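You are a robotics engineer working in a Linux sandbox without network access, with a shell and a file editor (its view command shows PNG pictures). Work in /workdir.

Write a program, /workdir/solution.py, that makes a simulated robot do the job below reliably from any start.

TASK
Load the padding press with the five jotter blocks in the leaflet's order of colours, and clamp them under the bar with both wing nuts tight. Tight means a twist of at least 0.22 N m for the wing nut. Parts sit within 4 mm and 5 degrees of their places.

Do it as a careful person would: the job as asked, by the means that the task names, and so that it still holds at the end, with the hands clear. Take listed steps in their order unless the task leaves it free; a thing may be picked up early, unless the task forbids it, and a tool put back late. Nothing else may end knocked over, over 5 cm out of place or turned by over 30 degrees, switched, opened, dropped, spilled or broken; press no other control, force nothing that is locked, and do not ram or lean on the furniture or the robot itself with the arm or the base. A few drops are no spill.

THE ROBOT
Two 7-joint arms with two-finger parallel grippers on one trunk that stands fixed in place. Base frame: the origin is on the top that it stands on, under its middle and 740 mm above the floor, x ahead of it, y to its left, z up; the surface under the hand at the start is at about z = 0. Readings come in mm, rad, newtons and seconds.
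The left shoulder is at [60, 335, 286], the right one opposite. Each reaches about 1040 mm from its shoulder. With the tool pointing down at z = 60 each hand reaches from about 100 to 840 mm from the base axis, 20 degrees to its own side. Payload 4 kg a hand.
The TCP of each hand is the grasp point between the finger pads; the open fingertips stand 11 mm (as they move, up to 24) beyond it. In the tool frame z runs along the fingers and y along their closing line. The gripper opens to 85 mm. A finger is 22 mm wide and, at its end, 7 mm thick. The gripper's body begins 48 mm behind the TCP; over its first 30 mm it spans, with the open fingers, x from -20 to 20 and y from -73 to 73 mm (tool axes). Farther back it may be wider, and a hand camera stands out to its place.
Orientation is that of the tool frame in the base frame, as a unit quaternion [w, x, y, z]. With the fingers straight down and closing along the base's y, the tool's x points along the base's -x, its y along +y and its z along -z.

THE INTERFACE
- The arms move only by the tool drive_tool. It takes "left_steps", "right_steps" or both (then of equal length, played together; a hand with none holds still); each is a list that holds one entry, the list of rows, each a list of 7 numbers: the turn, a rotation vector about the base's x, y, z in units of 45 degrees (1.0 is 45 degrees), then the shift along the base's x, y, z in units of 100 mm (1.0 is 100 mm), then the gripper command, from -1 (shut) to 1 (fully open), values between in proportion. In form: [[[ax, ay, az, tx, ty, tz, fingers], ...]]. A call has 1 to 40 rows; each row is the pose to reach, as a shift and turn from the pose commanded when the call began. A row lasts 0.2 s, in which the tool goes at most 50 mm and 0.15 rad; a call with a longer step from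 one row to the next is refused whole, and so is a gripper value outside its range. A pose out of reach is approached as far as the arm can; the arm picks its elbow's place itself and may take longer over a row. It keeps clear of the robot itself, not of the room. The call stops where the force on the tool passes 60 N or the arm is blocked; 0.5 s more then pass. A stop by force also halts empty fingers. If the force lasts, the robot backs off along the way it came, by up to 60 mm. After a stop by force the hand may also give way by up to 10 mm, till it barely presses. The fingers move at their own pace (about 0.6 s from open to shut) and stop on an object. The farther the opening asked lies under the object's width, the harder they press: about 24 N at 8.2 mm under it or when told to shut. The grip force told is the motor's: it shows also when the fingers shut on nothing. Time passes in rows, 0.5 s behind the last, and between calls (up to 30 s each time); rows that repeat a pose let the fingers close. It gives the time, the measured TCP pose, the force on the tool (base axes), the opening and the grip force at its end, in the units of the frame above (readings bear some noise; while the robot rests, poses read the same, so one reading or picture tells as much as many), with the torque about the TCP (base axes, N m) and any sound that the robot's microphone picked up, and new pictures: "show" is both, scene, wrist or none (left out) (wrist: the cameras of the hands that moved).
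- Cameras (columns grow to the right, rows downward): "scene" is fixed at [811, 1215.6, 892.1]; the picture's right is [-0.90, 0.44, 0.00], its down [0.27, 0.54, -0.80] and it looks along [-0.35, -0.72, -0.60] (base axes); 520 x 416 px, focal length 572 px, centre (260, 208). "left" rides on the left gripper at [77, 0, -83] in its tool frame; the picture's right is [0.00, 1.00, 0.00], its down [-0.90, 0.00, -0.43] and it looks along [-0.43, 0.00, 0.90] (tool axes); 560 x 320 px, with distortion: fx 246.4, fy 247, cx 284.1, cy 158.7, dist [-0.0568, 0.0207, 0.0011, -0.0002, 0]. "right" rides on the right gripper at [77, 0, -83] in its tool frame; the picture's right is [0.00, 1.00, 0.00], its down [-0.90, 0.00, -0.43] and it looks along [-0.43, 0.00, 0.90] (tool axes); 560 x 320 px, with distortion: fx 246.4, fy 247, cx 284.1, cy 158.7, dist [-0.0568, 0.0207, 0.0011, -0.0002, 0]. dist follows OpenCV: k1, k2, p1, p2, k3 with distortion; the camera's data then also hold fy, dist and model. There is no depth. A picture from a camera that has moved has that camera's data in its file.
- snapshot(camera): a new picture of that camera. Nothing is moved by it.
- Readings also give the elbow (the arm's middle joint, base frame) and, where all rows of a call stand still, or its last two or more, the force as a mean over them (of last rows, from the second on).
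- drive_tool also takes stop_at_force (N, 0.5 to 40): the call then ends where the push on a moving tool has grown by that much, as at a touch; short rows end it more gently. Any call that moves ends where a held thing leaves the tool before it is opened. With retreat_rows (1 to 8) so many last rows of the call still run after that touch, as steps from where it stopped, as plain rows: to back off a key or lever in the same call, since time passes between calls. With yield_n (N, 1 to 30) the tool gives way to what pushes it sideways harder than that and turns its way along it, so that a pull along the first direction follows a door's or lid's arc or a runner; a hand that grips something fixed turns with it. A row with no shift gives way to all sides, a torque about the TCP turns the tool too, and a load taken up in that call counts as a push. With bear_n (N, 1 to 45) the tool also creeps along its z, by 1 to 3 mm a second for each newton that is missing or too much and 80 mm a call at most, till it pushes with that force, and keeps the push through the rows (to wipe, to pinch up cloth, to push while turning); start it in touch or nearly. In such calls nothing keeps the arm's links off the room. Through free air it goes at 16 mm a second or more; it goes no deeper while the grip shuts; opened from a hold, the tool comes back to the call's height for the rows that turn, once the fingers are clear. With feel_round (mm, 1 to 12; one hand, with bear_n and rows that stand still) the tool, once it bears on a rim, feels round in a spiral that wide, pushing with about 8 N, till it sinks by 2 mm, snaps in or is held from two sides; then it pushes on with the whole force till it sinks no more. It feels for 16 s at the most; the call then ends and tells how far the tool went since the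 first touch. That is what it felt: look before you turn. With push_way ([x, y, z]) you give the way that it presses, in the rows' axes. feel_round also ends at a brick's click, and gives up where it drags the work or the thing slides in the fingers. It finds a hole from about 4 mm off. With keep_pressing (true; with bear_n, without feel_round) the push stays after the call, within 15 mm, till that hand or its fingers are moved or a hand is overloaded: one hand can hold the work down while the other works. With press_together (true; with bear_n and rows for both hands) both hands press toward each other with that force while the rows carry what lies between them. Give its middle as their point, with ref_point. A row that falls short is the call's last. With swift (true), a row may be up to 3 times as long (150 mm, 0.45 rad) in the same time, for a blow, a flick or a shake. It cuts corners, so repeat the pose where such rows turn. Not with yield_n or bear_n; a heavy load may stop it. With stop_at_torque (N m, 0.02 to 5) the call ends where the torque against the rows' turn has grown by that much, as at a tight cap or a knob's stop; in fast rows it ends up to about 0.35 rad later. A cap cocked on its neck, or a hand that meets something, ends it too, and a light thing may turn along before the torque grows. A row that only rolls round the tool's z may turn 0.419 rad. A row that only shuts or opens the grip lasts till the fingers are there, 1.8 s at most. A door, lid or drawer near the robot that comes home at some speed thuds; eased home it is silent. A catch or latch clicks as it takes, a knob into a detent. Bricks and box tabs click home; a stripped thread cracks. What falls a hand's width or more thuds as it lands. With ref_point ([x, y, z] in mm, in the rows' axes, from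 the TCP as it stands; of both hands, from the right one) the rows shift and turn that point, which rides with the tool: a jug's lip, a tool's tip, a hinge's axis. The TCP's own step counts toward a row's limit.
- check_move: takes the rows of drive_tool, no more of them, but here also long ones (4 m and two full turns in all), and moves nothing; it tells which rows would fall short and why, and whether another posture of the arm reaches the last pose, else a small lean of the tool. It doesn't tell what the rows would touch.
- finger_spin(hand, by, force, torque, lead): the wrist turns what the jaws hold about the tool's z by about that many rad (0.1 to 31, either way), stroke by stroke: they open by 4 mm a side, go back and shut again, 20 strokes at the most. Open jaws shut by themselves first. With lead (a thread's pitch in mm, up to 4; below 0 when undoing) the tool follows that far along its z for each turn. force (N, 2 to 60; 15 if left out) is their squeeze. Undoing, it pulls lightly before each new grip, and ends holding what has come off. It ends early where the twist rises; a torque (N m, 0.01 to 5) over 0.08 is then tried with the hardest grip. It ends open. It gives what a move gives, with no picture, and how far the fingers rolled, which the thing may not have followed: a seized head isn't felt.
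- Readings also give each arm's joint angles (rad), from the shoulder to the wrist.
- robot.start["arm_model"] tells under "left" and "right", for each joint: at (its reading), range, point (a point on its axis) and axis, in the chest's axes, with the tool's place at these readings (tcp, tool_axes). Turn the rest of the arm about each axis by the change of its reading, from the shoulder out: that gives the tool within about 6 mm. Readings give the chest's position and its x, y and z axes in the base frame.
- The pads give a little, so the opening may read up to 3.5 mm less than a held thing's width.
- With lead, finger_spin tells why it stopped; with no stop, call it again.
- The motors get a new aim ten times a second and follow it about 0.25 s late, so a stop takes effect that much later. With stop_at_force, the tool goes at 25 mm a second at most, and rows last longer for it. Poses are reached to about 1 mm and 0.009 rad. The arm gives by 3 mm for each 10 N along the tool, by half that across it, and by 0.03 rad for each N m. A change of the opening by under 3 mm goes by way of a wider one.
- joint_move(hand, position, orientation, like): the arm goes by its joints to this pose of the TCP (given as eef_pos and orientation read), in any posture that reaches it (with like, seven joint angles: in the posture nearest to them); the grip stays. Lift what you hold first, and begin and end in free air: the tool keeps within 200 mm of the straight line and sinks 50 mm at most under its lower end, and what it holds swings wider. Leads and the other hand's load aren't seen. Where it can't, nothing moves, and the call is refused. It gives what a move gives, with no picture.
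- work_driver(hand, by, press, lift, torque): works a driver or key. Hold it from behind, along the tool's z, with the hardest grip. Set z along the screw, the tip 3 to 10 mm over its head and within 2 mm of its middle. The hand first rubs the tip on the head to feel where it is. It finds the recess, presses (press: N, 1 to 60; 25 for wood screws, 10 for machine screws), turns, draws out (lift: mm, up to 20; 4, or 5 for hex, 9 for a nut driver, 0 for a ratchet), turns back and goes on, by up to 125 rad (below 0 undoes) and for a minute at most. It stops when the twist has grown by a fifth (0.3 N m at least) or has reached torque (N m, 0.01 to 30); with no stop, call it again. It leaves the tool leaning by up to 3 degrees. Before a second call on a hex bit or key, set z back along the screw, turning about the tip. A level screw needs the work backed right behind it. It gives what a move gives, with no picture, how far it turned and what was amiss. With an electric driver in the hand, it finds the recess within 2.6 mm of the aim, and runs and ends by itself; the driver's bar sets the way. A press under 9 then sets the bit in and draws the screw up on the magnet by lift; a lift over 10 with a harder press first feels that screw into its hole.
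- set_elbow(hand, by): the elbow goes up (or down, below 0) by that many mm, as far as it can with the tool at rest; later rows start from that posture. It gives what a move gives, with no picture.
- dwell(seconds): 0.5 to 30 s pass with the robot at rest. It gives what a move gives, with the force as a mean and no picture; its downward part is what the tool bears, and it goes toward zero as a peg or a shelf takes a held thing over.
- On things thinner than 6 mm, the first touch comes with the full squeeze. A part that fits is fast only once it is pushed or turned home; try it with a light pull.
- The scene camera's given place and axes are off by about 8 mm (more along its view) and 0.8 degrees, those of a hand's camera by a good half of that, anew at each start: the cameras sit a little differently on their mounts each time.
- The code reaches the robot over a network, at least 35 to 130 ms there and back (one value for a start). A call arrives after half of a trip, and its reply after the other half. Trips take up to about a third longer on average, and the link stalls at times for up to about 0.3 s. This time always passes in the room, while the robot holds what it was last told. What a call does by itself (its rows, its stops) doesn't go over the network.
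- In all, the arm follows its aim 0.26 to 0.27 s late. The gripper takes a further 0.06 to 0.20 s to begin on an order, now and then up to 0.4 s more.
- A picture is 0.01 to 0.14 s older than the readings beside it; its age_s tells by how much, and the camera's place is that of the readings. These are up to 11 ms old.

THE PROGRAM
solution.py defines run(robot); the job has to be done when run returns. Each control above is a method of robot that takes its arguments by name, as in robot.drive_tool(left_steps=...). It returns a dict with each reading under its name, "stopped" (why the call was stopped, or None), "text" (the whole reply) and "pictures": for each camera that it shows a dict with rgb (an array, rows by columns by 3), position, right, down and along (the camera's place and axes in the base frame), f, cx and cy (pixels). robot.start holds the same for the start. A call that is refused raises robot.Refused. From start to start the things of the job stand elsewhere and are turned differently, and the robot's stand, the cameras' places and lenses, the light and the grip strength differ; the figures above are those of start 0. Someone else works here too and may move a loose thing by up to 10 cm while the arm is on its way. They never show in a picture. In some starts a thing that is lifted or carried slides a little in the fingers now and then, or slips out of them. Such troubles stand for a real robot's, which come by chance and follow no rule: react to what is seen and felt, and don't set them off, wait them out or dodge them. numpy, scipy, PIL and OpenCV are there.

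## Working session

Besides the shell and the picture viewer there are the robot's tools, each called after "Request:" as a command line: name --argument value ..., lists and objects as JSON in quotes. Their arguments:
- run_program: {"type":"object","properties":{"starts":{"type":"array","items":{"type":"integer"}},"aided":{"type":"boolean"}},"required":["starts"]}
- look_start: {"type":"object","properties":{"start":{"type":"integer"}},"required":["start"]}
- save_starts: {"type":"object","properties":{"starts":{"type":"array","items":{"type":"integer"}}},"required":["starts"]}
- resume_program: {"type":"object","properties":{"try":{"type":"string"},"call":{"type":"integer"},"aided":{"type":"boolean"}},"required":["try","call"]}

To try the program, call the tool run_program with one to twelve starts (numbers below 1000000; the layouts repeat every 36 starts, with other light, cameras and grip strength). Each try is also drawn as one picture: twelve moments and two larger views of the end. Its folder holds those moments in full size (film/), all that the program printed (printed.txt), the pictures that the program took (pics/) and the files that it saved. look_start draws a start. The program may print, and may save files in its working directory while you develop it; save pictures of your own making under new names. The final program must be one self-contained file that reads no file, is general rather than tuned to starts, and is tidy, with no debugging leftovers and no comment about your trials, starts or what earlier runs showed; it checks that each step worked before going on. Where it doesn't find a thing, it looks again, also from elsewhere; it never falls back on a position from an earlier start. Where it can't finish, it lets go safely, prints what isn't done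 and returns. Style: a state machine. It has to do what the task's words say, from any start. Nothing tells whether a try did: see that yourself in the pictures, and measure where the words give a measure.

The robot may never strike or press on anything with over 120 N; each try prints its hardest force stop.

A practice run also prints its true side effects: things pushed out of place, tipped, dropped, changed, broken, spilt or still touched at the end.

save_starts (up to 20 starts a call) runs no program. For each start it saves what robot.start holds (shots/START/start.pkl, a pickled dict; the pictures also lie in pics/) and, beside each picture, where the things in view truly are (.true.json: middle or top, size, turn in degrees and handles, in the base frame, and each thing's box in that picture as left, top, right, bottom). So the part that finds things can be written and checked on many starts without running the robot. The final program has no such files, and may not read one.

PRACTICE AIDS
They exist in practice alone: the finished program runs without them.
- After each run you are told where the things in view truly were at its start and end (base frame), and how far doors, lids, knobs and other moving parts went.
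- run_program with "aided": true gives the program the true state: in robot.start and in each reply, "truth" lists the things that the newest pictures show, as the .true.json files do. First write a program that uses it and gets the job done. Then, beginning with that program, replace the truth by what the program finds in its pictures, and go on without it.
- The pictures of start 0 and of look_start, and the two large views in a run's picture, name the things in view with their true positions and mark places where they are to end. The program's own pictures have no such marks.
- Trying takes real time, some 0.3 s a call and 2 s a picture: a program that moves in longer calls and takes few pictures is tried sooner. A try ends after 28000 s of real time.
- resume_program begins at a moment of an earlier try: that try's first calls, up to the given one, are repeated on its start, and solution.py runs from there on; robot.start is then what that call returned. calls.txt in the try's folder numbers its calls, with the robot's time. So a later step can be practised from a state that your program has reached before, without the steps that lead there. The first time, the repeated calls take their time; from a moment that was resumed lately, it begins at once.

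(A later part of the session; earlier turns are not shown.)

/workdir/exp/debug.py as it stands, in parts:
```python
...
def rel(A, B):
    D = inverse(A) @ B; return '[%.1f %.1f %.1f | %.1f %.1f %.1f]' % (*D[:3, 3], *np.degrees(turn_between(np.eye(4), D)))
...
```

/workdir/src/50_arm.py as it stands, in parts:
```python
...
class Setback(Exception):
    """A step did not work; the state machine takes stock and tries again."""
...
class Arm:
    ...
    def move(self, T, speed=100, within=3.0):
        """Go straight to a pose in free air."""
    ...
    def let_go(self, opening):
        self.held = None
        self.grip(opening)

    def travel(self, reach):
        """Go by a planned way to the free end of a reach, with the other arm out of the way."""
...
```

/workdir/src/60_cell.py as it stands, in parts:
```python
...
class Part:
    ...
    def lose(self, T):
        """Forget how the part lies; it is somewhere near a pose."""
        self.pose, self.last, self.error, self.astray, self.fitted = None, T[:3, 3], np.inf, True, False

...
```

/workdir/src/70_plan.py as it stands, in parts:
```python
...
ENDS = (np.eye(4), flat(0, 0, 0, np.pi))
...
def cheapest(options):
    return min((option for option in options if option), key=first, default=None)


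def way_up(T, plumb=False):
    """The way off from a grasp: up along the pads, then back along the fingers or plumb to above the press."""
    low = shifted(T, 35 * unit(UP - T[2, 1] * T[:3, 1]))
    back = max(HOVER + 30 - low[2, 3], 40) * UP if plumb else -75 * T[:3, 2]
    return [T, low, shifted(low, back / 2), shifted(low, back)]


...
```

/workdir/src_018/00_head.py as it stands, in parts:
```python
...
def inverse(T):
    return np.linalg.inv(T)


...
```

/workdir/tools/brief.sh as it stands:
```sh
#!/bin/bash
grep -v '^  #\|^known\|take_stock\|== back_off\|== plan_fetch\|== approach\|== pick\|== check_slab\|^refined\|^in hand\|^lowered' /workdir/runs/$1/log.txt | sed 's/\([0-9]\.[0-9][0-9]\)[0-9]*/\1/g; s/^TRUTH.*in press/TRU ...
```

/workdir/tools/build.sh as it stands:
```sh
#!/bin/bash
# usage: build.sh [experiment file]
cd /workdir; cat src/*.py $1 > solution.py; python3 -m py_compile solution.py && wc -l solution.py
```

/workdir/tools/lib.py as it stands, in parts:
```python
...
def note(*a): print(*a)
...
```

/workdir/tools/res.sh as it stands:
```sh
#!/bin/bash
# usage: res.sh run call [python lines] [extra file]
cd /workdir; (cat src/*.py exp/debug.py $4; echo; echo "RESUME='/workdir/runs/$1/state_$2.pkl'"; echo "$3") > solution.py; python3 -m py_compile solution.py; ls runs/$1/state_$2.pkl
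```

Request:
resume_program --try "025_start7" --call 129 --aided true

```text
start 7: the program ran to its end; ended at 415 s after 56 calls; force stops 0; side effects: none; picture: runs/027_start7/film.png
truly, at the start (base frame, mm): jotter block middle [412.0, 177.0, 8.0], turned 55.0 degrees; jotter block middle [32.0, 110.0, 8.0], turned 136.0 degrees; jotter block middle [376.0, 342.0, 8.0], turned 155.0 degrees; jotter block middle [604.0, 264.0, 8.0], turned 146.0 degrees; jotter block middle [418.0, 533.0, 8.0], turned 95.0 degrees; pressing bar middle [130.0, -126.0, 9.0], turned 122.0 degrees; wing nut middle [221.0, 270.0, 11.0], turned -107.0 degrees; wing nut middle [-133.0, -67.0, 11.0], turned -170.0 degrees; leaflet middle [495.0, -46.0, 133.0], turned -148.0 degrees
truly, at the end (base frame, mm): jotter block middle [228.0, 124.0, 26.0], turned 45.0 degrees; jotter block middle [229.0, 124.0, 42.0], turned 45.0 degrees; jotter block middle [376.0, 342.0, 8.0], turned 155.0 degrees; jotter block middle [604.0, 264.0, 8.0], turned 146.0 degrees; jotter block middle [418.0, 533.0, 8.0], turned 95.0 degrees; pressing bar middle [130.0, -126.0, 9.0], turned 122.0 degrees; wing nut middle [221.0, 270.0, 11.0], turned -107.0 degrees; wing nut middle [-133.0, -67.0, 11.0], turned -170.0 degrees; leaflet middle [495.0, -46.0, 133.0], turned -148.0 degrees
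cpu 17 calls 185
```

```bash
cd /workdir; tools/brief.sh 027_start7 | tail -n +9 | grep -v located | head -30; sed -n '/== drag/,/== search/p' runs/027_start7/log.txt | cut -c1-260
```

```text
TRUTH [ 390.96 -123.17   11.  ] yaw -170.0 tilt 0
found [238.7 107.5 33.4 | 0.0 0.0 132.0] True
plan green block right 0.3 19.25 0 3 0 0 3.6 69
== put_down  call 143  t 347 green block
TRUTH [  6.13  19.01 160.  ] yaw -48.0 tilt 180
put down at [452.3 184.7 0.0 | 0.0 0.0 135.0]
TRUTH [-199.36   92.63  115.  ] yaw -45.0 tilt 180
== check_stack  call 153  t 364 green block
TRUTH [-198.57  114.55    8.  ] yaw -45.0 tilt 180
RESULT blue block [1.2 -1.0 17.9 | -0.3 -0.3 179.8] 1.3 1.00 50 0.77
plan green block right 0.26 -8 0 0 0 0 0.8 69
hover [-0.0 1.3 0.0 | 0.0 0.0 0.4]
== seat_slab  call 166  t 386 green block
TRUTH [  1.1   -1.47 158.  ] yaw 45.0 tilt 180
TRUTH [ -1.01   0.66 111.  ] yaw 45.0 tilt 180
TRUTH [  1.81  -0.77 110.  ] yaw 45.0 tilt 180
TRUTH [ 0.4  -0.76 42.  ] yaw 45.0 tilt 180
RESULT green block [-0.4 -1.0 34.0 | -0.1 -0.3 0.1] 0.5 1.00 75 1.00
```

```bash
cd /workdir && cat > exp/place.py <<'E'

# practice only: sets the part down at chosen awkward places
PLACES = []
def inject(job):
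    if not PLACES: return
    arm = job.plan.reach.arm; part = arm.held; c = job.cell; P = PLACES.pop(0); job.setbacks = 0
    space = arm.space()
    rs = [arm.reach(way_up(c.press @ P @ e @ inverse(arm.hold), True), space, -2, 5) for e in ENDS]
    reach = cheapest(rs)
    if not reach: note('INJECT unreachable'); return
    arm.travel(reach); arm.move(reach.path[0], 50)
    note('INJECT', part.name, rel(c.press, arm.tool @ arm.hold)); arm.let_go(arm.width + 12); part.lose(arm.tool)
    raise Setback('let go on purpose')
E
cat exp/inject.py exp/place.py > /tmp/inj2.py; tools/res.sh 018_start7 85 "STOP=2; MOST_SETBACKS=12; PLACES+=[flat(0,-85,21), flat(10,92,21), flat(-141,0,21,1.57)]" /tmp/inj2.py
```

```text
runs/018_start7/state_85.pkl
```

Request:
resume_program --try "018_start7" --call 85 --aided true

```text
start 7: the program ran to its end; ended at 452 s after 84 calls; force stops 0; side effects: none; picture: runs/028_start7/film.png
truly, at the start (base frame, mm): jotter block middle [412.0, 177.0, 8.0], turned 55.0 degrees; jotter block middle [32.0, 110.0, 8.0], turned 136.0 degrees; jotter block middle [376.0, 342.0, 8.0], turned 155.0 degrees; jotter block middle [604.0, 264.0, 8.0], turned 146.0 degrees; jotter block middle [418.0, 533.0, 8.0], turned 95.0 degrees; pressing bar middle [130.0, -126.0, 9.0], turned 122.0 degrees; wing nut middle [221.0, 270.0, 11.0], turned -107.0 degrees; wing nut middle [-133.0, -67.0, 11.0], turned -170.0 degrees; leaflet middle [495.0, -46.0, 133.0], turned -148.0 degrees
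truly, at the end (base frame, mm): jotter block middle [228.0, 124.0, 26.0], turned 45.0 degrees; jotter block middle [229.0, 124.0, 42.0], turned 45.0 degrees; jotter block middle [376.0, 342.0, 8.0], turned 155.0 degrees; jotter block middle [604.0, 264.0, 8.0], turned 146.0 degrees; jotter block middle [418.0, 533.0, 8.0], turned 95.0 degrees; pressing bar middle [130.0, -126.0, 9.0], turned 122.0 degrees; wing nut middle [221.0, 270.0, 11.0], turned -107.0 degrees; wing nut middle [-133.0, -67.0, 11.0], turned -170.0 degrees; leaflet middle [495.0, -46.0, 133.0], turned -148.0 degrees
Setback: let go on purpose.
Setback: let go on purpose.
cpu 49 calls 169
```

```bash
cd /workdir; tools/brief.sh 028_start7 | grep -v located | head -70; sed -n '/== drag/,/== search/p' runs/028_start7/log.txt | cut -c1-260 | head -40
```

```text
== seat_slab  call 85  t 206 green block
INJECT green block [-0.5 -84.6 21.5 | -0.3 -0.1 -179.9]
SETBACK let go on purpose
== search  call 89  t 217 green block
TRUTH [ 1.1  -1.47 26.  ] yaw 45.0 tilt 0
TRUTH [ -0.63 -84.91   8.  ] yaw 46.0 tilt 0
TRUTH [-257.89  -49.98    8.  ] yaw 155.0 tilt 0
TRUTH [-363.13  166.8     8.  ] yaw 146.0 tilt 0
TRUTH [-423.05 -154.71    8.  ] yaw 95.0 tilt 0
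TRUTH [247.58 105.06   9.  ] yaw 122.0 tilt 0
TRUTH [ -97.6  -109.28   11.  ] yaw -107.0 tilt 0
TRUTH [ 390.96 -123.17   11.  ] yaw -170.0 tilt 0
found [170.4 184.0 0.0 | 0.0 0.0 45.8] False
== check_stack  call 94  t 229 green block
RESULT blue block [0.9 -1.5 17.9 | -0.2 -0.3 179.6] 1.2 0.98 49 0.77
== drag  call 96  t 243 green block
drag right [-0.9 -84.6 39.6 | 127.5 127.0 -0.0] [57.1 -123.7 39.6 | 127.5 127.0 -0.0]
== search  call 102  t 262 green block
TRUTH [  55.08 -124.01    8.  ] yaw 46.0 tilt 0
found [102.7 172.1 0.0 | 0.0 0.0 46.0] False
== check_stack  call 107  t 280 green block
RESULT blue block [1.3 -1.9 17.8 | -0.1 -0.4 179.5] 1.7 1.00 50 0.76
plan green block right 0.26 -8 0 0 0 1 0.9 69
hover [0.1 -0.2 0.0 | 0.0 0.0 0.0]
== seat_slab  call 121  t 318 green block
INJECT green block [10.1 93.2 20.6 | -0.1 -0.2 179.9]
SETBACK let go on purpose
== search  call 126  t 329 green block
TRUTH [ 9.24 93.96  8.  ] yaw 45.0 tilt 0
found [289.9 51.0 0.0 | 0.0 0.0 45.7] False
== check_stack  call 131  t 354 green block
RESULT blue block [1.1 -1.8 17.8 | -0.2 -0.4 179.7] 1.5 1.00 58 0.88
== drag  call 133  t 360 green block
drag right [9.4 93.9 39.6 | 69.2 166.2 -0.0] [-48.7 133.0 39.6 | 69.2 166.2 -0.0]
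== search  call 139  t 379 green block
TRUTH [-47.89 131.65   8.  ] yaw 46.0 tilt 0
found [356.7 64.7 0.0 | 0.0 0.0 45.9] False
== check_stack  call 144  t 398 green block
RESULT blue block [1.1 -2.0 17.8 | -0.5 0.1 179.6] 1.7 1.00 68 0.96
plan green block right 0.26 -8 0 0 0 1 1.4 69
hover [0.2 -0.3 0.0 | 0.0 0.0 -0.0]
== seat_slab  call 157  t 434 green block
INJECT unreachable
TRUTH [  0.4   -0.76 157.  ] yaw 45.0 tilt 0
TRUTH [  1.81  -0.77 111.  ] yaw 45.0 tilt 0
TRUTH [ 0.4  -0.76 42.  ] yaw 45.0 tilt 0
RESULT green block [-0.2 -0.6 34.3 | 1.1 -0.1 -179.9] 0.3 0.99 74 1.00
== drag  call 96  t 243 green block
drag right [-0.9 -84.6 39.6 | 127.5 127.0 -0.0] [57.1 -123.7 39.6 | 127.5 127.0 -0.0]
  #97 247.3 drive r [244.1 129.  148.1] F [-0.3  1.1  0.6] M [-0.02 -0.03  0.04] w 19.5   
  #98 251.5 joint r [169.8 184.1 179.8] F [ 0.   0.4 -0.5] M [-0.03  0.   -0.03] w 19.5 off 0.01  
  #99 253.5 drive r [170.8 183.8  52.8] F [-0.1 -0.3 -1.2] M [-0.01 -0.02  0.  ] w 19.5   
  #100 256.2 drive r [171.  183.8  40. ] F [0.3 0.2 0.8] M [-0.03 -0.01 -0.03] w 19.5  stopped in row 11 (right hand): the force on the tool changed by as much as was asked 
  #101 259.2 drive r [103.  172.   40.1] F [1.1 1.7 3.5] M [ 0.02  0.01 -0.01] w 19.5   
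== back_off  call 101  t 259 green block
  #102 261.8 drive r [101.5 170.4 147.8] F [-0.8  0.   0. ] M [ 0.02 -0.02 -0.02] w 19.5   
== take_stock  call 102  t 262 green block
== search  call 102  t 262 green block
== drag  call 133  t 360 green block
drag right [9.4 93.9 39.6 | 69.2 166.2 -0.0] [-48.7 133.0 39.6 | 69.2 166.2 -0.0]
  #134 365.5 drive r [241.  114.5 148.1] F [ 0.   0.7 -0.4] M [ 0.01  0.02 -0.04] w 20.0   
  #135 368.9 joint r [289.9  51.  180.2] F [ 0.4  0.5 -0.1] M [-0.01  0.   -0.02] w 20.0 off 0.02  
  #136 370.9 drive r [289.9  51.1  50.8] F [-0.7 -0.1 -0.8] M [-0.02 -0.01  0.02] w 20.0   
  #137 373.3 drive r [290.5  51.4  40. ] F [-0.2 -0.2  1.5] M [-0.05  0.01  0.01] w 20.0  stopped in row 9 (right hand): the force on the tool changed by as much as was asked 
  #138 376.3 drive r [358.   65.7  40.1] F [-1.5  0.8  3.9] M [-0.08  0.02 -0.03] w 20.0   
== back_off  call 138  t 376 green block
  #139 378.9 drive r [361.3  63.7 147.9] F [-1.   0.5  0.2] M [-0.01  0.   -0.02] w 20.0   
== take_stock  call 139  t 379 green block
== search  call 139  t 379 green block
```

```bash
cd /workdir && tools/build.sh exp/debug.py && cp -r src src_029
```

```text
2302 solution.py
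```

Request:
run_program --starts '[12,13,14,15,16,17,18,19,22,23,26,27]'

```text
start 12: the program ran to its end; ended at 1032 s after 518 calls; force stops 0; side effects: none; picture: runs/029_start12/film.png
truly, at the start (base frame, mm): jotter block middle [389.0, -230.0, 8.0], turned 83.0 degrees; jotter block middle [117.0, -509.0, 8.0], turned 108.0 degrees; jotter block middle [115.0, -149.0, 8.0], turned -138.0 degrees; jotter block middle [224.0, 39.0, 8.0], turned 35.0 degrees; jotter block middle [373.0, -24.0, 8.0], turned 150.0 degrees; pressing bar middle [377.0, -444.0, 9.0], turned -110.0 degrees; wing nut middle [171.0, -318.0, 11.0], turned -61.0 degrees; wing nut middle [207.0, -673.0, 11.0], turned -29.0 degrees; leaflet middle [585.0, -232.0, 133.0], turned -80.0 degrees; paint brush middle [705.0, 200.0, 8.0], turned -78.0 degrees
truly, at the end (base frame, mm): jotter block middle [275.0, -249.0, 26.0], turned 90.0 degrees; jotter block middle [276.0, -251.0, 41.0], turned 90.0 degrees; jotter block middle [275.0, -250.0, 57.0], turned -91.0 degrees; jotter block middle [275.0, -251.0, 73.0], turned 90.0 degrees; jotter block middle [276.0, -250.0, 89.0], turned 90.0 degrees; pressing bar middle [275.0, -251.0, 106.0], turned -90.0 degrees; wing nut middle [275.0, -170.0, 127.0], turned 52.0 degrees; wing nut middle [275.0, -330.0, 126.0], turned 69.0 degrees; leaflet middle [585.0, -232.0, 133.0], turned -80.0 degrees
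The leaflet's order: blue, green, yellow, orange, pink
Setback: the blue block does not lie as it did a moment ago.
Setback: the wing nut is not where it was seen.
Done: the blocks are clamped under the bar, and both nuts resist 0.35 N m.
cpu 105 calls 518

start 13: the program ran to its end; ended at 882 s after 420 calls; force stops 0; side effects: none; picture: runs/029_start13/film.png
truly, at the start (base frame, mm): jotter block middle [394.0, -109.0, 8.0], turned -66.0 degrees; jotter block middle [115.0, -617.0, 8.0], turned 173.0 degrees; jotter block middle [227.0, 143.0, 8.0], turned 115.0 degrees; jotter block middle [366.0, 30.0, 8.0], turned -107.0 degrees; jotter block middle [19.0, 147.0, 8.0], turned -154.0 degrees; pressing bar middle [226.0, -372.0, 9.0], turned 20.0 degrees; wing nut middle [384.0, -234.0, 11.0], turned -27.0 degrees; wing nut middle [330.0, -249.0, 11.0], turned 66.0 degrees; leaflet middle [557.0, -172.0, 133.0], turned -90.0 degrees; glue bottle middle [655.0, -620.0, 88.0], turned -90.0 degrees
truly, at the end (base frame, mm): jotter block middle [224.0, -99.0, 25.0], turned 90.0 degrees; jotter block middle [223.0, -100.0, 41.0], turned -90.0 degrees; jotter block middle [223.0, -100.0, 57.0], turned 90.0 degrees; jotter block middle [224.0, -99.0, 73.0], turned -90.0 degrees; jotter block middle [223.0, -100.0, 89.0], turned 90.0 degrees; pressing bar middle [223.0, -100.0, 106.0], turned 90.0 degrees; wing nut middle [225.0, -20.0, 126.0], turned 66.0 degrees; wing nut middle [225.0, -180.0, 126.0], turned -154.0 degrees; leaflet middle [557.0, -172.0, 133.0], turned -90.0 degrees
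The leaflet's order: blue, green, yellow, orange, pink
Setback: the orange block does not lie as it did a moment ago.
Done: the blocks are clamped under the bar, and both nuts resist 0.35 N m.
cpu 61 calls 420

start 14: the program ran to its end; ended at 928 s after 473 calls; force stops 0; side effects: none; picture: runs/029_start14/film.png
truly, at the start (base frame, mm): jotter block middle [185.0, 101.0, 8.0], turned -85.0 degrees; jotter block middle [32.0, -173.0, 8.0], turned 136.0 degrees; jotter block middle [328.0, 97.0, 8.0], turned -144.0 degrees; jotter block middle [277.0, 346.0, 8.0], turned -164.0 degrees; jotter block middle [54.0, 171.0, 8.0], turned 135.0 degrees; pressing bar middle [263.0, -355.0, 9.0], turned 81.0 degrees; wing nut middle [304.0, -520.0, 11.0], turned 153.0 degrees; wing nut middle [97.0, -450.0, 11.0], turned 6.0 degrees; leaflet middle [553.0, -64.0, 133.0], turned -78.0 degrees
truly, at the end (base frame, mm): jotter block middle [225.0, -101.0, 26.0], turned 90.0 degrees; jotter block middle [224.0, -101.0, 41.0], turned 90.0 degrees; jotter block middle [226.0, -101.0, 57.0], turned -90.0 degrees; jotter block middle [225.0, -100.0, 73.0], turned 90.0 degrees; jotter block middle [224.0, -100.0, 89.0], turned 90.0 degrees; pressing bar middle [226.0, -100.0, 106.0], turned 90.0 degrees; wing nut middle [225.0, -180.0, 126.0], turned -100.0 degrees; wing nut middle [225.0, -20.0, 126.0], turned -42.0 degrees; leaflet middle [553.0, -64.0, 133.0], turned -78.0 degrees
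The leaflet's order: blue, green, yellow, orange, pink
Done: the blocks are clamped under the bar, and both nuts resist 0.35 N m.
cpu 66 calls 473

start 15: the program ran to its end; ended at 920 s after 460 calls; force stops 0; side effects: none; picture: runs/029_start15/film.png
truly, at the start (base frame, mm): jotter block middle [389.0, -90.0, 8.0], turned 105.0 degrees; jotter block middle [240.0, -420.0, 8.0], turned 177.0 degrees; jotter block middle [261.0, -45.0, 8.0], turned 99.0 degrees; jotter block middle [463.0, 132.0, 8.0], turned -169.0 degrees; jotter block middle [136.0, 101.0, 8.0], turned -131.0 degrees; pressing bar middle [410.0, -679.0, 9.0], turned -91.0 degrees; wing nut middle [197.0, -507.0, 11.0], turned -135.0 degrees; wing nut middle [357.0, -514.0, 11.0], turned -108.0 degrees; leaflet middle [618.0, -224.0, 133.0], turned -100.0 degrees; glue bottle middle [705.0, -770.0, 88.0], turned -90.0 degrees
truly, at the end (base frame, mm): jotter block middle [275.0, -250.0, 57.0], turned 91.0 degrees; jotter block middle [275.0, -250.0, 89.0], turned 90.0 degrees; pressing bar middle [276.0, -250.0, 106.0], turned -90.0 degrees; wing nut middle [275.0, -170.0, 126.0], turned 105.0 degrees; wing nut middle [275.0, -330.0, 126.0], turned -79.0 degrees; leaflet middle [618.0, -224.0, 133.0], turned -100.0 degrees
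The leaflet's order: blue, green, yellow, orange, pink
Setback: the pink block slipped out of the fingers.
Done: the blocks are clamped under the bar, and both nuts resist 0.35 N m.
cpu 70 calls 460

start 16: the program ran to its end; ended at 911 s after 471 calls; force stops 0; side effects: none; picture: runs/029_start16/film.png
truly, at the start (base frame, mm): jotter block middle [179.0, -25.0, 8.0], turned 81.0 degrees; jotter block middle [441.0, -447.0, 8.0], turned 82.0 degrees; jotter block middle [413.0, -236.0, 8.0], turned 113.0 degrees; jotter block middle [390.0, -14.0, 8.0], turned -89.0 degrees; jotter block middle [215.0, 224.0, 8.0], turned -100.0 degrees; pressing bar middle [204.0, -493.0, 9.0], turned -137.0 degrees; wing nut middle [76.0, -694.0, 11.0], turned -112.0 degrees; wing nut middle [230.0, -623.0, 11.0], turned 71.0 degrees; leaflet middle [624.0, -279.0, 133.0], turned -94.0 degrees
truly, at the end (base frame, mm): jotter block middle [275.0, -249.0, 25.0], turned 90.0 degrees; jotter block middle [275.0, -250.0, 41.0], turned -90.0 degrees; jotter block middle [275.0, -251.0, 57.0], turned 90.0 degrees; jotter block middle [275.0, -250.0, 73.0], turned -90.0 degrees; jotter block middle [276.0, -250.0, 89.0], turned -90.0 degrees; pressing bar middle [276.0, -249.0, 106.0], turned 90.0 degrees; wing nut middle [275.0, -330.0, 126.0], turned -99.0 degrees; leaflet middle [624.0, -279.0, 133.0], turned -94.0 degrees
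The leaflet's order: blue, green, yellow, orange, pink
Setback: the bar does not lie as it did a moment ago.
Done: the blocks are clamped under the bar, and both nuts resist 0.35 N m.
cpu 74 calls 471

start 17: the program ran to its end; ended at 863 s after 437 calls; force stops 0; side effects: none; picture: runs/029_start17/film.png
truly, at the start (base frame, mm): jotter block middle [178.0, 330.0, 8.0], turned -138.0 degrees; jotter block middle [380.0, -140.0, 8.0], turned -170.0 degrees; jotter block middle [136.0, 79.0, 8.0], turned 60.0 degrees; jotter block middle [434.0, 498.0, 8.0], turned 118.0 degrees; jotter block middle [253.0, 496.0, 8.0], turned 79.0 degrees; pressing bar middle [407.0, 100.0, 9.0], turned -106.0 degrees; wing nut middle [149.0, -235.0, 11.0], turned 23.0 degrees; wing nut middle [410.0, -259.0, 11.0], turned 89.0 degrees; leaflet middle [597.0, 196.0, 133.0], turned -93.0 degrees
truly, at the end (base frame, mm): jotter block middle [274.0, 150.0, 26.0], turned 90.0 degrees; jotter block middle [274.0, 150.0, 41.0], turned -90.0 degrees; jotter block middle [274.0, 151.0, 57.0], turned 90.0 degrees; jotter block middle [273.0, 151.0, 73.0], turned 90.0 degrees; jotter block middle [273.0, 151.0, 89.0], turned 89.0 degrees; pressing bar middle [274.0, 149.0, 106.0], turned -90.0 degrees; wing nut middle [275.0, 70.0, 127.0], turned 93.0 degrees; wing nut middle [275.0, 230.0, 126.0], turned 31.0 degrees; leaflet middle [597.0, 196.0, 133.0], turned -93.0 degrees
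The leaflet's order: blue, green, yellow, orange, pink
Setback: the fingers do not get down beside the green block.
Done: the blocks are clamped under the bar, and both nuts resist 0.35 N m.
cpu 63 calls 437

start 18: the program ran to its end; ended at 1023 s after 479 calls; force stops 0; side effects: none; picture: runs/029_start18/film.png
truly, at the start (base frame, mm): jotter block middle [390.0, -106.0, 8.0], turned 35.0 degrees; jotter block middle [174.0, -347.0, 8.0], turned 90.0 degrees; jotter block middle [242.0, -36.0, 8.0], turned -152.0 degrees; jotter block middle [391.0, 85.0, 8.0], turned -23.0 degrees; pressing bar middle [182.0, -685.0, 9.0], turned -50.0 degrees; wing nut middle [399.0, -349.0, 11.0], turned 63.0 degrees; wing nut middle [327.0, -605.0, 11.0], turned 59.0 degrees; leaflet middle [606.0, -218.0, 133.0], turned -82.0 degrees; glue bottle middle [705.0, -770.0, 88.0], turned -90.0 degrees
truly, at the end (base frame, mm): jotter block middle [274.0, -250.0, 25.0], turned 91.0 degrees; jotter block middle [274.0, -251.0, 41.0], turned 90.0 degrees; jotter block middle [275.0, -251.0, 57.0], turned -90.0 degrees; jotter block middle [275.0, -250.0, 73.0], turned -90.0 degrees; jotter block middle [276.0, -250.0, 89.0], turned -90.0 degrees; pressing bar middle [275.0, -250.0, 106.0], turned 91.0 degrees; wing nut middle [275.0, -170.0, 126.0], turned -98.0 degrees; wing nut middle [275.0, -330.0, 126.0], turned 107.0 degrees; leaflet middle [606.0, -218.0, 133.0], turned -82.0 degrees
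The leaflet's order: blue, green, yellow, orange, pink
Setback: the orange block slipped out of the fingers.
Setback: the wing nut slipped out of the fingers.
Done: the blocks are clamped under the bar, and both nuts resist 0.35 N m.
cpu 91 calls 479

start 19: the program ran to its end; ended at 941 s after 464 calls; force stops 0; side effects: none; picture: runs/029_start19/film.png
truly, at the start (base frame, mm): jotter block middle [20.0, 189.0, 8.0], turned 5.0 degrees; jotter block middle [203.0, -139.0, 8.0], turned 2.0 degrees; jotter block middle [454.0, 378.0, 8.0], turned -80.0 degrees; jotter block middle [207.0, 324.0, 8.0], turned -172.0 degrees; jotter block middle [212.0, 426.0, 8.0], turned -8.0 degrees; pressing bar middle [306.0, -313.0, 9.0], turned -46.0 degrees; wing nut middle [101.0, -245.0, 11.0], turned 53.0 degrees; wing nut middle [311.0, -153.0, 11.0], turned -158.0 degrees; leaflet middle [545.0, 24.0, 133.0], turned -103.0 degrees; paint brush middle [655.0, 550.0, 8.0], turned -78.0 degrees
truly, at the end (base frame, mm): jotter block middle [223.0, 99.0, 26.0], turned -90.0 degrees; jotter block middle [224.0, 100.0, 41.0], turned -90.0 degrees; jotter block middle [224.0, 99.0, 57.0], turned -90.0 degrees; jotter block middle [224.0, 100.0, 73.0], turned -90.0 degrees; jotter block middle [223.0, 99.0, 89.0], turned -89.0 degrees; pressing bar middle [224.0, 100.0, 106.0], turned -90.0 degrees; wing nut middle [225.0, 180.0, 126.0], turned 52.0 degrees; wing nut middle [225.0, 20.0, 126.0], turned -11.0 degrees; leaflet middle [545.0, 24.0, 133.0], turned -103.0 degrees
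The leaflet's order: blue, green, yellow, orange, pink
Done: the blocks are clamped under the bar, and both nuts resist 0.35 N m.
cpu 62 calls 464

start 22: the program ran to its end; ended at 947 s after 479 calls; force stops 0; side effects: none; picture: runs/029_start22/film.png
truly, at the start (base frame, mm): jotter block middle [591.0, 410.0, 8.0], turned 93.0 degrees; jotter block middle [489.0, 320.0, 8.0], turned -49.0 degrees; jotter block middle [224.0, 435.0, 8.0], turned 0.0 degrees; jotter block middle [392.0, 466.0, 8.0], turned 87.0 degrees; jotter block middle [482.0, 601.0, 8.0], turned -148.0 degrees; pressing bar middle [156.0, -57.0, 9.0], turned -134.0 degrees; wing nut middle [153.0, 214.0, 11.0], turned 121.0 degrees; wing nut middle [-11.0, 155.0, 11.0], turned -25.0 degrees; leaflet middle [496.0, -22.0, 133.0], turned -127.0 degrees
truly, at the end (base frame, mm): jotter block middle [301.0, 266.0, 25.0], turned 45.0 degrees; jotter block middle [300.0, 267.0, 41.0], turned -135.0 degrees; jotter block middle [299.0, 267.0, 57.0], turned 45.0 degrees; jotter block middle [300.0, 267.0, 73.0], turned 46.0 degrees; jotter block middle [299.0, 268.0, 89.0], turned 45.0 degrees; pressing bar middle [301.0, 267.0, 106.0], turned -135.0 degrees; wing nut middle [244.0, 209.0, 126.0], turned -46.0 degrees; wing nut middle [357.0, 322.0, 126.0], turned 145.0 degrees; leaflet middle [496.0, -22.0, 133.0], turned -127.0 degrees
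The leaflet's order: blue, green, yellow, orange, pink
Setback: the left camera's views of the press do not agree.
Setback: the left camera's views of the press do not agree.
Setback: the left camera's views of the press do not agree.
Setback: the left camera's views of the press do not agree.
Done: the blocks are clamped under the bar, and both nuts resist 0.35 N m.
cpu 70 calls 479

start 23: the program ran to its end; ended at 926 s after 452 calls; force stops 0; side effects: none; picture: runs/029_start23/film.png
truly, at the start (base frame, mm): jotter block middle [383.0, 299.0, 8.0], turned -94.0 degrees; jotter block middle [95.0, 123.0, 8.0], turned -163.0 degrees; jotter block middle [368.0, 663.0, 8.0], turned 125.0 degrees; jotter block middle [338.0, 483.0, 8.0], turned 139.0 degrees; jotter block middle [164.0, 630.0, 8.0], turned -60.0 degrees; pressing bar middle [385.0, 68.0, 9.0], turned -106.0 degrees; wing nut middle [300.0, -163.0, 11.0], turned 14.0 degrees; wing nut middle [241.0, 89.0, 11.0], turned 65.0 degrees; leaflet middle [625.0, 255.0, 133.0], turned -106.0 degrees
truly, at the end (base frame, mm): jotter block middle [273.0, 250.0, 25.0], turned 90.0 degrees; jotter block middle [275.0, 250.0, 41.0], turned 90.0 degrees; jotter block middle [273.0, 250.0, 57.0], turned 90.0 degrees; jotter block middle [273.0, 249.0, 73.0], turned 90.0 degrees; jotter block middle [273.0, 249.0, 89.0], turned 90.0 degrees; pressing bar middle [275.0, 250.0, 106.0], turned -89.0 degrees; wing nut middle [275.0, 330.0, 126.0], turned 52.0 degrees; wing nut middle [275.0, 170.0, 126.0], turned -28.0 degrees; leaflet middle [625.0, 255.0, 133.0], turned -106.0 degrees
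The leaflet's order: blue, green, yellow, orange, pink
Setback: the pink block does not lie as it did a moment ago.
Done: the blocks are clamped under the bar, and both nuts resist 0.35 N m.
cpu 65 calls 452

start 26: the program ran to its end; ended at 884 s after 433 calls; force stops 0; side effects: none; picture: runs/029_start26/film.png
truly, at the start (base frame, mm): jotter block middle [326.0, 298.0, 8.0], turned -136.0 degrees; jotter block middle [202.0, -129.0, 8.0], turned 51.0 degrees; jotter block middle [91.0, 190.0, 8.0], turned -131.0 degrees; jotter block middle [353.0, 422.0, 8.0], turned 177.0 degrees; jotter block middle [211.0, 463.0, 8.0], turned -165.0 degrees; pressing bar middle [359.0, -117.0, 9.0], turned -55.0 degrees; wing nut middle [409.0, 70.0, 11.0], turned -171.0 degrees; leaflet middle [581.0, 120.0, 133.0], turned -99.0 degrees; paint brush middle [655.0, 550.0, 8.0], turned -78.0 degrees
truly, at the end (base frame, mm): jotter block middle [225.0, 99.0, 26.0], turned 90.0 degrees; jotter block middle [224.0, 100.0, 41.0], turned 89.0 degrees; jotter block middle [223.0, 100.0, 57.0], turned 90.0 degrees; jotter block middle [223.0, 101.0, 73.0], turned 89.0 degrees; jotter block middle [223.0, 100.0, 89.0], turned 90.0 degrees; pressing bar middle [224.0, 99.0, 106.0], turned -90.0 degrees; wing nut middle [225.0, 20.0, 126.0], turned 44.0 degrees; wing nut middle [225.0, 180.0, 126.0], turned 52.0 degrees; leaflet middle [581.0, 120.0, 133.0], turned -99.0 degrees
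The leaflet's order: blue, green, yellow, orange, pink
Done: the blocks are clamped under the bar, and both nuts resist 0.35 N m.
cpu 57 calls 433

start 27: the program ran to its end; ended at 1131 s after 518 calls; force stops 0; side effects: none; picture: runs/029_start27/film.png
truly, at the start (base frame, mm): jotter block middle [586.0, 295.0, 8.0], turned 110.0 degrees; jotter block middle [157.0, 56.0, 8.0], turned 155.0 degrees; jotter block middle [432.0, 381.0, 8.0], turned 153.0 degrees; jotter block middle [660.0, 486.0, 8.0], turned -94.0 degrees; jotter block middle [507.0, 598.0, 8.0], turned -119.0 degrees; pressing bar middle [271.0, -8.0, 9.0], turned 54.0 degrees; wing nut middle [75.0, -54.0, 11.0], turned 144.0 degrees; wing nut middle [105.0, 223.0, 11.0], turned 109.0 degrees; leaflet middle [515.0, -62.0, 133.0], turned -129.0 degrees
truly, at the end (base frame, mm): jotter block middle [300.0, 195.0, 26.0], turned -136.0 degrees; jotter block middle [299.0, 196.0, 41.0], turned -135.0 degrees; jotter block middle [299.0, 196.0, 57.0], turned 45.0 degrees; jotter block middle [299.0, 197.0, 73.0], turned -135.0 degrees; jotter block middle [299.0, 197.0, 89.0], turned -135.0 degrees; pressing bar middle [300.0, 195.0, 106.0], turned 45.0 degrees; wing nut middle [357.0, 251.0, 126.0], turned 103.0 degrees; wing nut middle [244.0, 138.0, 126.0], turned -27.0 degrees; glue bottle middle [237.0, -477.0, 88.0], turned -135.0 degrees; leaflet middle [515.0, -62.0, 133.0], turned -129.0 degrees
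The leaflet's order: blue, green, yellow, orange, pink
Setback: the wing nut is not where it was seen.
Another viewpoint is tried, as a move was refused: it found no way there; nothing moved.
Setback: the wing nut is not where it was seen.
Setback: the wing nut is not where it was seen.
Setback: the wing nut does not lie as it did a moment ago.
Done: the blocks are clamped under the bar, and both nuts resist 0.35 N m.
cpu 146 calls 518
```

```bash
cd /workdir; grep -h "^calib\|SETBACK" runs/029_start22/log.txt | cut -c1-170; echo; grep -h "^calib" runs/029_start*/log.txt | awk '{print $(NF-1), $NF}' | tr '\n' ';'; echo; for s in 12 13 14 15 16 17 18 19 22 23 26 27; do echo -n "$s: "; grep STROKE runs/029_start$s/log.txt | awk '$8>0 {printf "%s h%s d%s t%s b%s | ", $2,$4,$6,$8,$10}'; echo; done
```

```text
calib left [259.9 267.4 0.0 | -0.0 -0.0 -127.0] [2.5 1.4 3.9 | 0.2 0.3 -0.0] 0.13 184
SETBACK the left camera's views of the press do not agree
calib left [265.5 269.2 0.0 | -0.0 -0.0 -131.9] [1.6 -0.3 4.3 | -0.3 0.5 0.1] 0.18 249
SETBACK the left camera's views of the press do not agree
calib left [264.6 269.2 0.0 | -0.0 -0.0 -132.2] [3.6 -0.2 7.5 | -0.2 0.1 -0.0] 0.15 192
SETBACK the left camera's views of the press do not agree
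calib left [283.8 271.7 0.0 | -0.0 -0.0 -128.9] [-0.5 5.2 -10.9 | -0.4 -0.3 0.1] 0.20 271
SETBACK the left camera's views of the press do not agree
calib left [300.7 265.3 0.0 | -0.0 -0.0 -135.5] [4.7 2.2 -8.4 | 0.1 -0.1 -0.2] 0.82 1150
calib right [300.6 265.4 0.0 | -0.0 -0.0 -135.0] [2.9 4.0 -1.5 | -0.2 -0.0 0.3] 0.83 1204

0.86 1239;0.82 1092;0.84 1124;0.86 1189;0.86 1230;0.80 1035;0.88 1219;0.83 1149;0.84 1180;0.83 1147;0.86 1121;0.82 1120;0.84 1216;0.87 1196;0.83 1121;0.87 1181;0.13 184;0.18 249;0.15 192;0.20 271;0.82 1150;0.83 1204;0.77 1061;0.83 1161;0.88 1175;0.81 1101;0.83 1133;0.83 1196;
12: 80.0 h114.79 d1.64 t0.20 b0.00 | -80.0 h115.01 d2.57 t0.35 b0.06 | 80.0 h114.77 d0.51 t0.35 b0.00 | -80.0 h115.02 d0.43 t0.35 b0.11 | 80.0 h114.76 d0.51 t0.35 b0.00 | 
13: -80.0 h114.57 d1.60 t0.20 b0.00 | 80.0 h115.22 d0.53 t0.35 b0.12 | -80.0 h114.54 d0.61 t0.35 b0.05 | 80.0 h115.21 d0.51 t0.35 b0.14 | 
14: 80.0 h115.10 d1.62 t0.20 b0.00 | -80.0 h115.08 d2.84 t0.35 b0.11 | 80.0 h115.08 d0.55 t0.35 b0.09 | -80.0 h115.09 d0.49 t0.35 b0.15 | 
15: 80.0 h114.08 d1.62 t0.20 b0.00 | -80.0 h114.57 d0.25 t0.35 b0.16 | 80.0 h114.05 d0.57 t0.35 b0.07 | -80.0 h114.57 d0.55 t0.35 b0.19 | 
16: 80.0 h114.65 d1.43 t0.20 b0.00 | -80.0 h114.90 d0.49 t0.35 b0.12 | 80.0 h114.62 d0.51 t0.35 b0.00 | -80.0 h114.90 d0.49 t0.35 b0.10 | 80.0 h114.60 d0.51 t0.35 b0.00 | 
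17: -80.0 h114.94 d1.95 t0.20 b0.11 | 80.0 h114.84 d2.33 t0.35 b0.13 | -80.0 h114.92 d0.55 t0.35 b0.03 | 80.0 h114.84 d0.55 t0.35 b0.11 | 
18: 80.0 h114.73 d0.98 t0.20 b0.00 | -80.0 h115.09 d0.23 t0.35 b0.03 | 80.0 h114.68 d0.64 t0.35 b0.00 | -80.0 h115.09 d0.51 t0.35 b0.13 | 
19: -80.0 h114.42 d1.90 t0.20 b0.00 | 80.0 h114.88 d0.53 t0.35 b0.17 | -80.0 h114.39 d0.56 t0.35 b0.04 | 80.0 h114.88 d0.54 t0.35 b0.19 | 
22: -80.0 h114.56 d1.25 t0.20 b0.00 | 80.0 h114.96 d2.95 t0.35 b0.08 | -80.0 h114.50 d0.66 t0.35 b0.00 | 80.0 h114.96 d0.51 t0.35 b0.06 | -80.0 h114.48 d0.50 t0.35 b0.00 | 
23: -80.0 h114.69 d1.17 t0.20 b0.00 | 80.0 h115.34 d0.43 t0.35 b0.00 | -80.0 h114.60 d0.87 t0.35 b0.00 | 80.0 h115.34 d0.45 t0.35 b0.05 | 
26: -80.0 h114.94 d1.44 t0.20 b0.00 | 80.0 h115.27 d2.42 t0.35 b0.05 | -80.0 h114.91 d0.54 t0.35 b0.00 | 80.0 h115.28 d0.48 t0.35 b0.04 | -80.0 h114.90 d0.51 t0.35 b0.02 | 
27: -80.0 h115.33 d1.43 t0.20 b0.00 | 80.0 h115.13 d0.50 t0.35 b0.03 | -80.0 h115.26 d0.79 t0.35 b0.12 | 80.0 h115.13 d0.53 t0.35 b0.09 | 
```

```bash
cd /workdir && sed -n '/RESULT bar/,/== start_nut/p' runs/029_start27/log.txt | grep -v '^  #.*\(joint\|drive\)\|take_stock\|back_off' | sed 's/\([0-9]\.[0-9][0-9]\)[0-9]*/\1/g' | cut -c1-140 | head -70; grep -n "SETBACK" runs/029_start27/log.txt; grep -B9 "SETBACK" runs/029_start17/log.txt | cut -c1-190
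```

```text
RESULT bar [-0.0 1.3 97.2 | 0.5 -0.1 -179.7] 1.5 0.93 125 1.00
== plan_fetch  call 181  t 349 wing nut
plan wing nut right -0.3 0 0.0 0.0 0.0 1 3.4 32
== approach  call 181  t 349 wing nut
  #187 picture 48
known wi(104 223 -72|0) wi(74 -54 -42|2)
hover [-1.2 0.2 0.0 | 0.0 0.0 -0.0]
== pick  call 187  t 378 wing nut
  #189 picture 49
refined [0.2 0.2 0.0 | 0.0 0.0 0.2] 0.76 0.39
== put_down  call 194  t 388 wing nut
put down at [81.3 131.0 0.0 | 0.0 0.0 45.0]
== plan_fetch  call 201  t 406 wing nut
plan wing nut right 0 0 0 0 0 1 0.5 32
== approach  call 201  t 406 wing nut
  #204 picture 50
known wi(83 131 45|0) wi(74 -54 -42|2)
hover [2.1 -1.2 0.0 | 0.0 0.0 0.8]
== pick  call 204  t 416 wing nut
  #206 picture 51
refined [-0.2 0.4 0.0 | 0.0 0.0 0.3] 0.68 0.47
== start_nut  call 210  t 424 wing nut
435:SETBACK the wing nut is not where it was seen
463:SETBACK the wing nut is not where it was seen
486:SETBACK the wing nut is not where it was seen
529:SETBACK the wing nut does not lie as it did a moment ago
hover [1.1 1.4 0.0 | 0.0 0.0 0.1]
== pick  call 79  t 190 green block
  #80 192.0 drive l [ 387.2 -137.    59.7] F [-0.2 -0.7 -0.6] M [0.01 0.   0.01] w 69.1   
  #81 picture 26
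refined [-3.7 6.2 0.0 | 0.0 0.0 -0.1] 1.00 80
  #82 192.9 drive l [ 382.4 -133.    45.2] F [ 0.5  0.5 -0.3] M [ 0.02 -0.02  0.01] w 69.1   
  #83 194.5 drive l [ 382.8 -134.    34.5] F [0.2 1.6 1.2] M [0.07 0.04 0.01] w 69.5  stopped in row 5 (left hand): the force on the tool changed by as much as was asked 
  #84 195.6 drive l [ 383.1 -133.3   34.7] F [-0.6  1.1  0.7] M [0.04 0.03 0.04] w 69.4  stopped in row 3 (left hand): the force on the tool changed by as much as was asked 
  #85 196.8 drive l [ 383.3 -133.    34.7] F [-0.3 -0.6  1.1] M [0.04 0.01 0.02] w 69.6  stopped in row 3 (left hand): the force on the tool changed by as much as was asked 
SETBACK the fingers do not get down beside the green block
```

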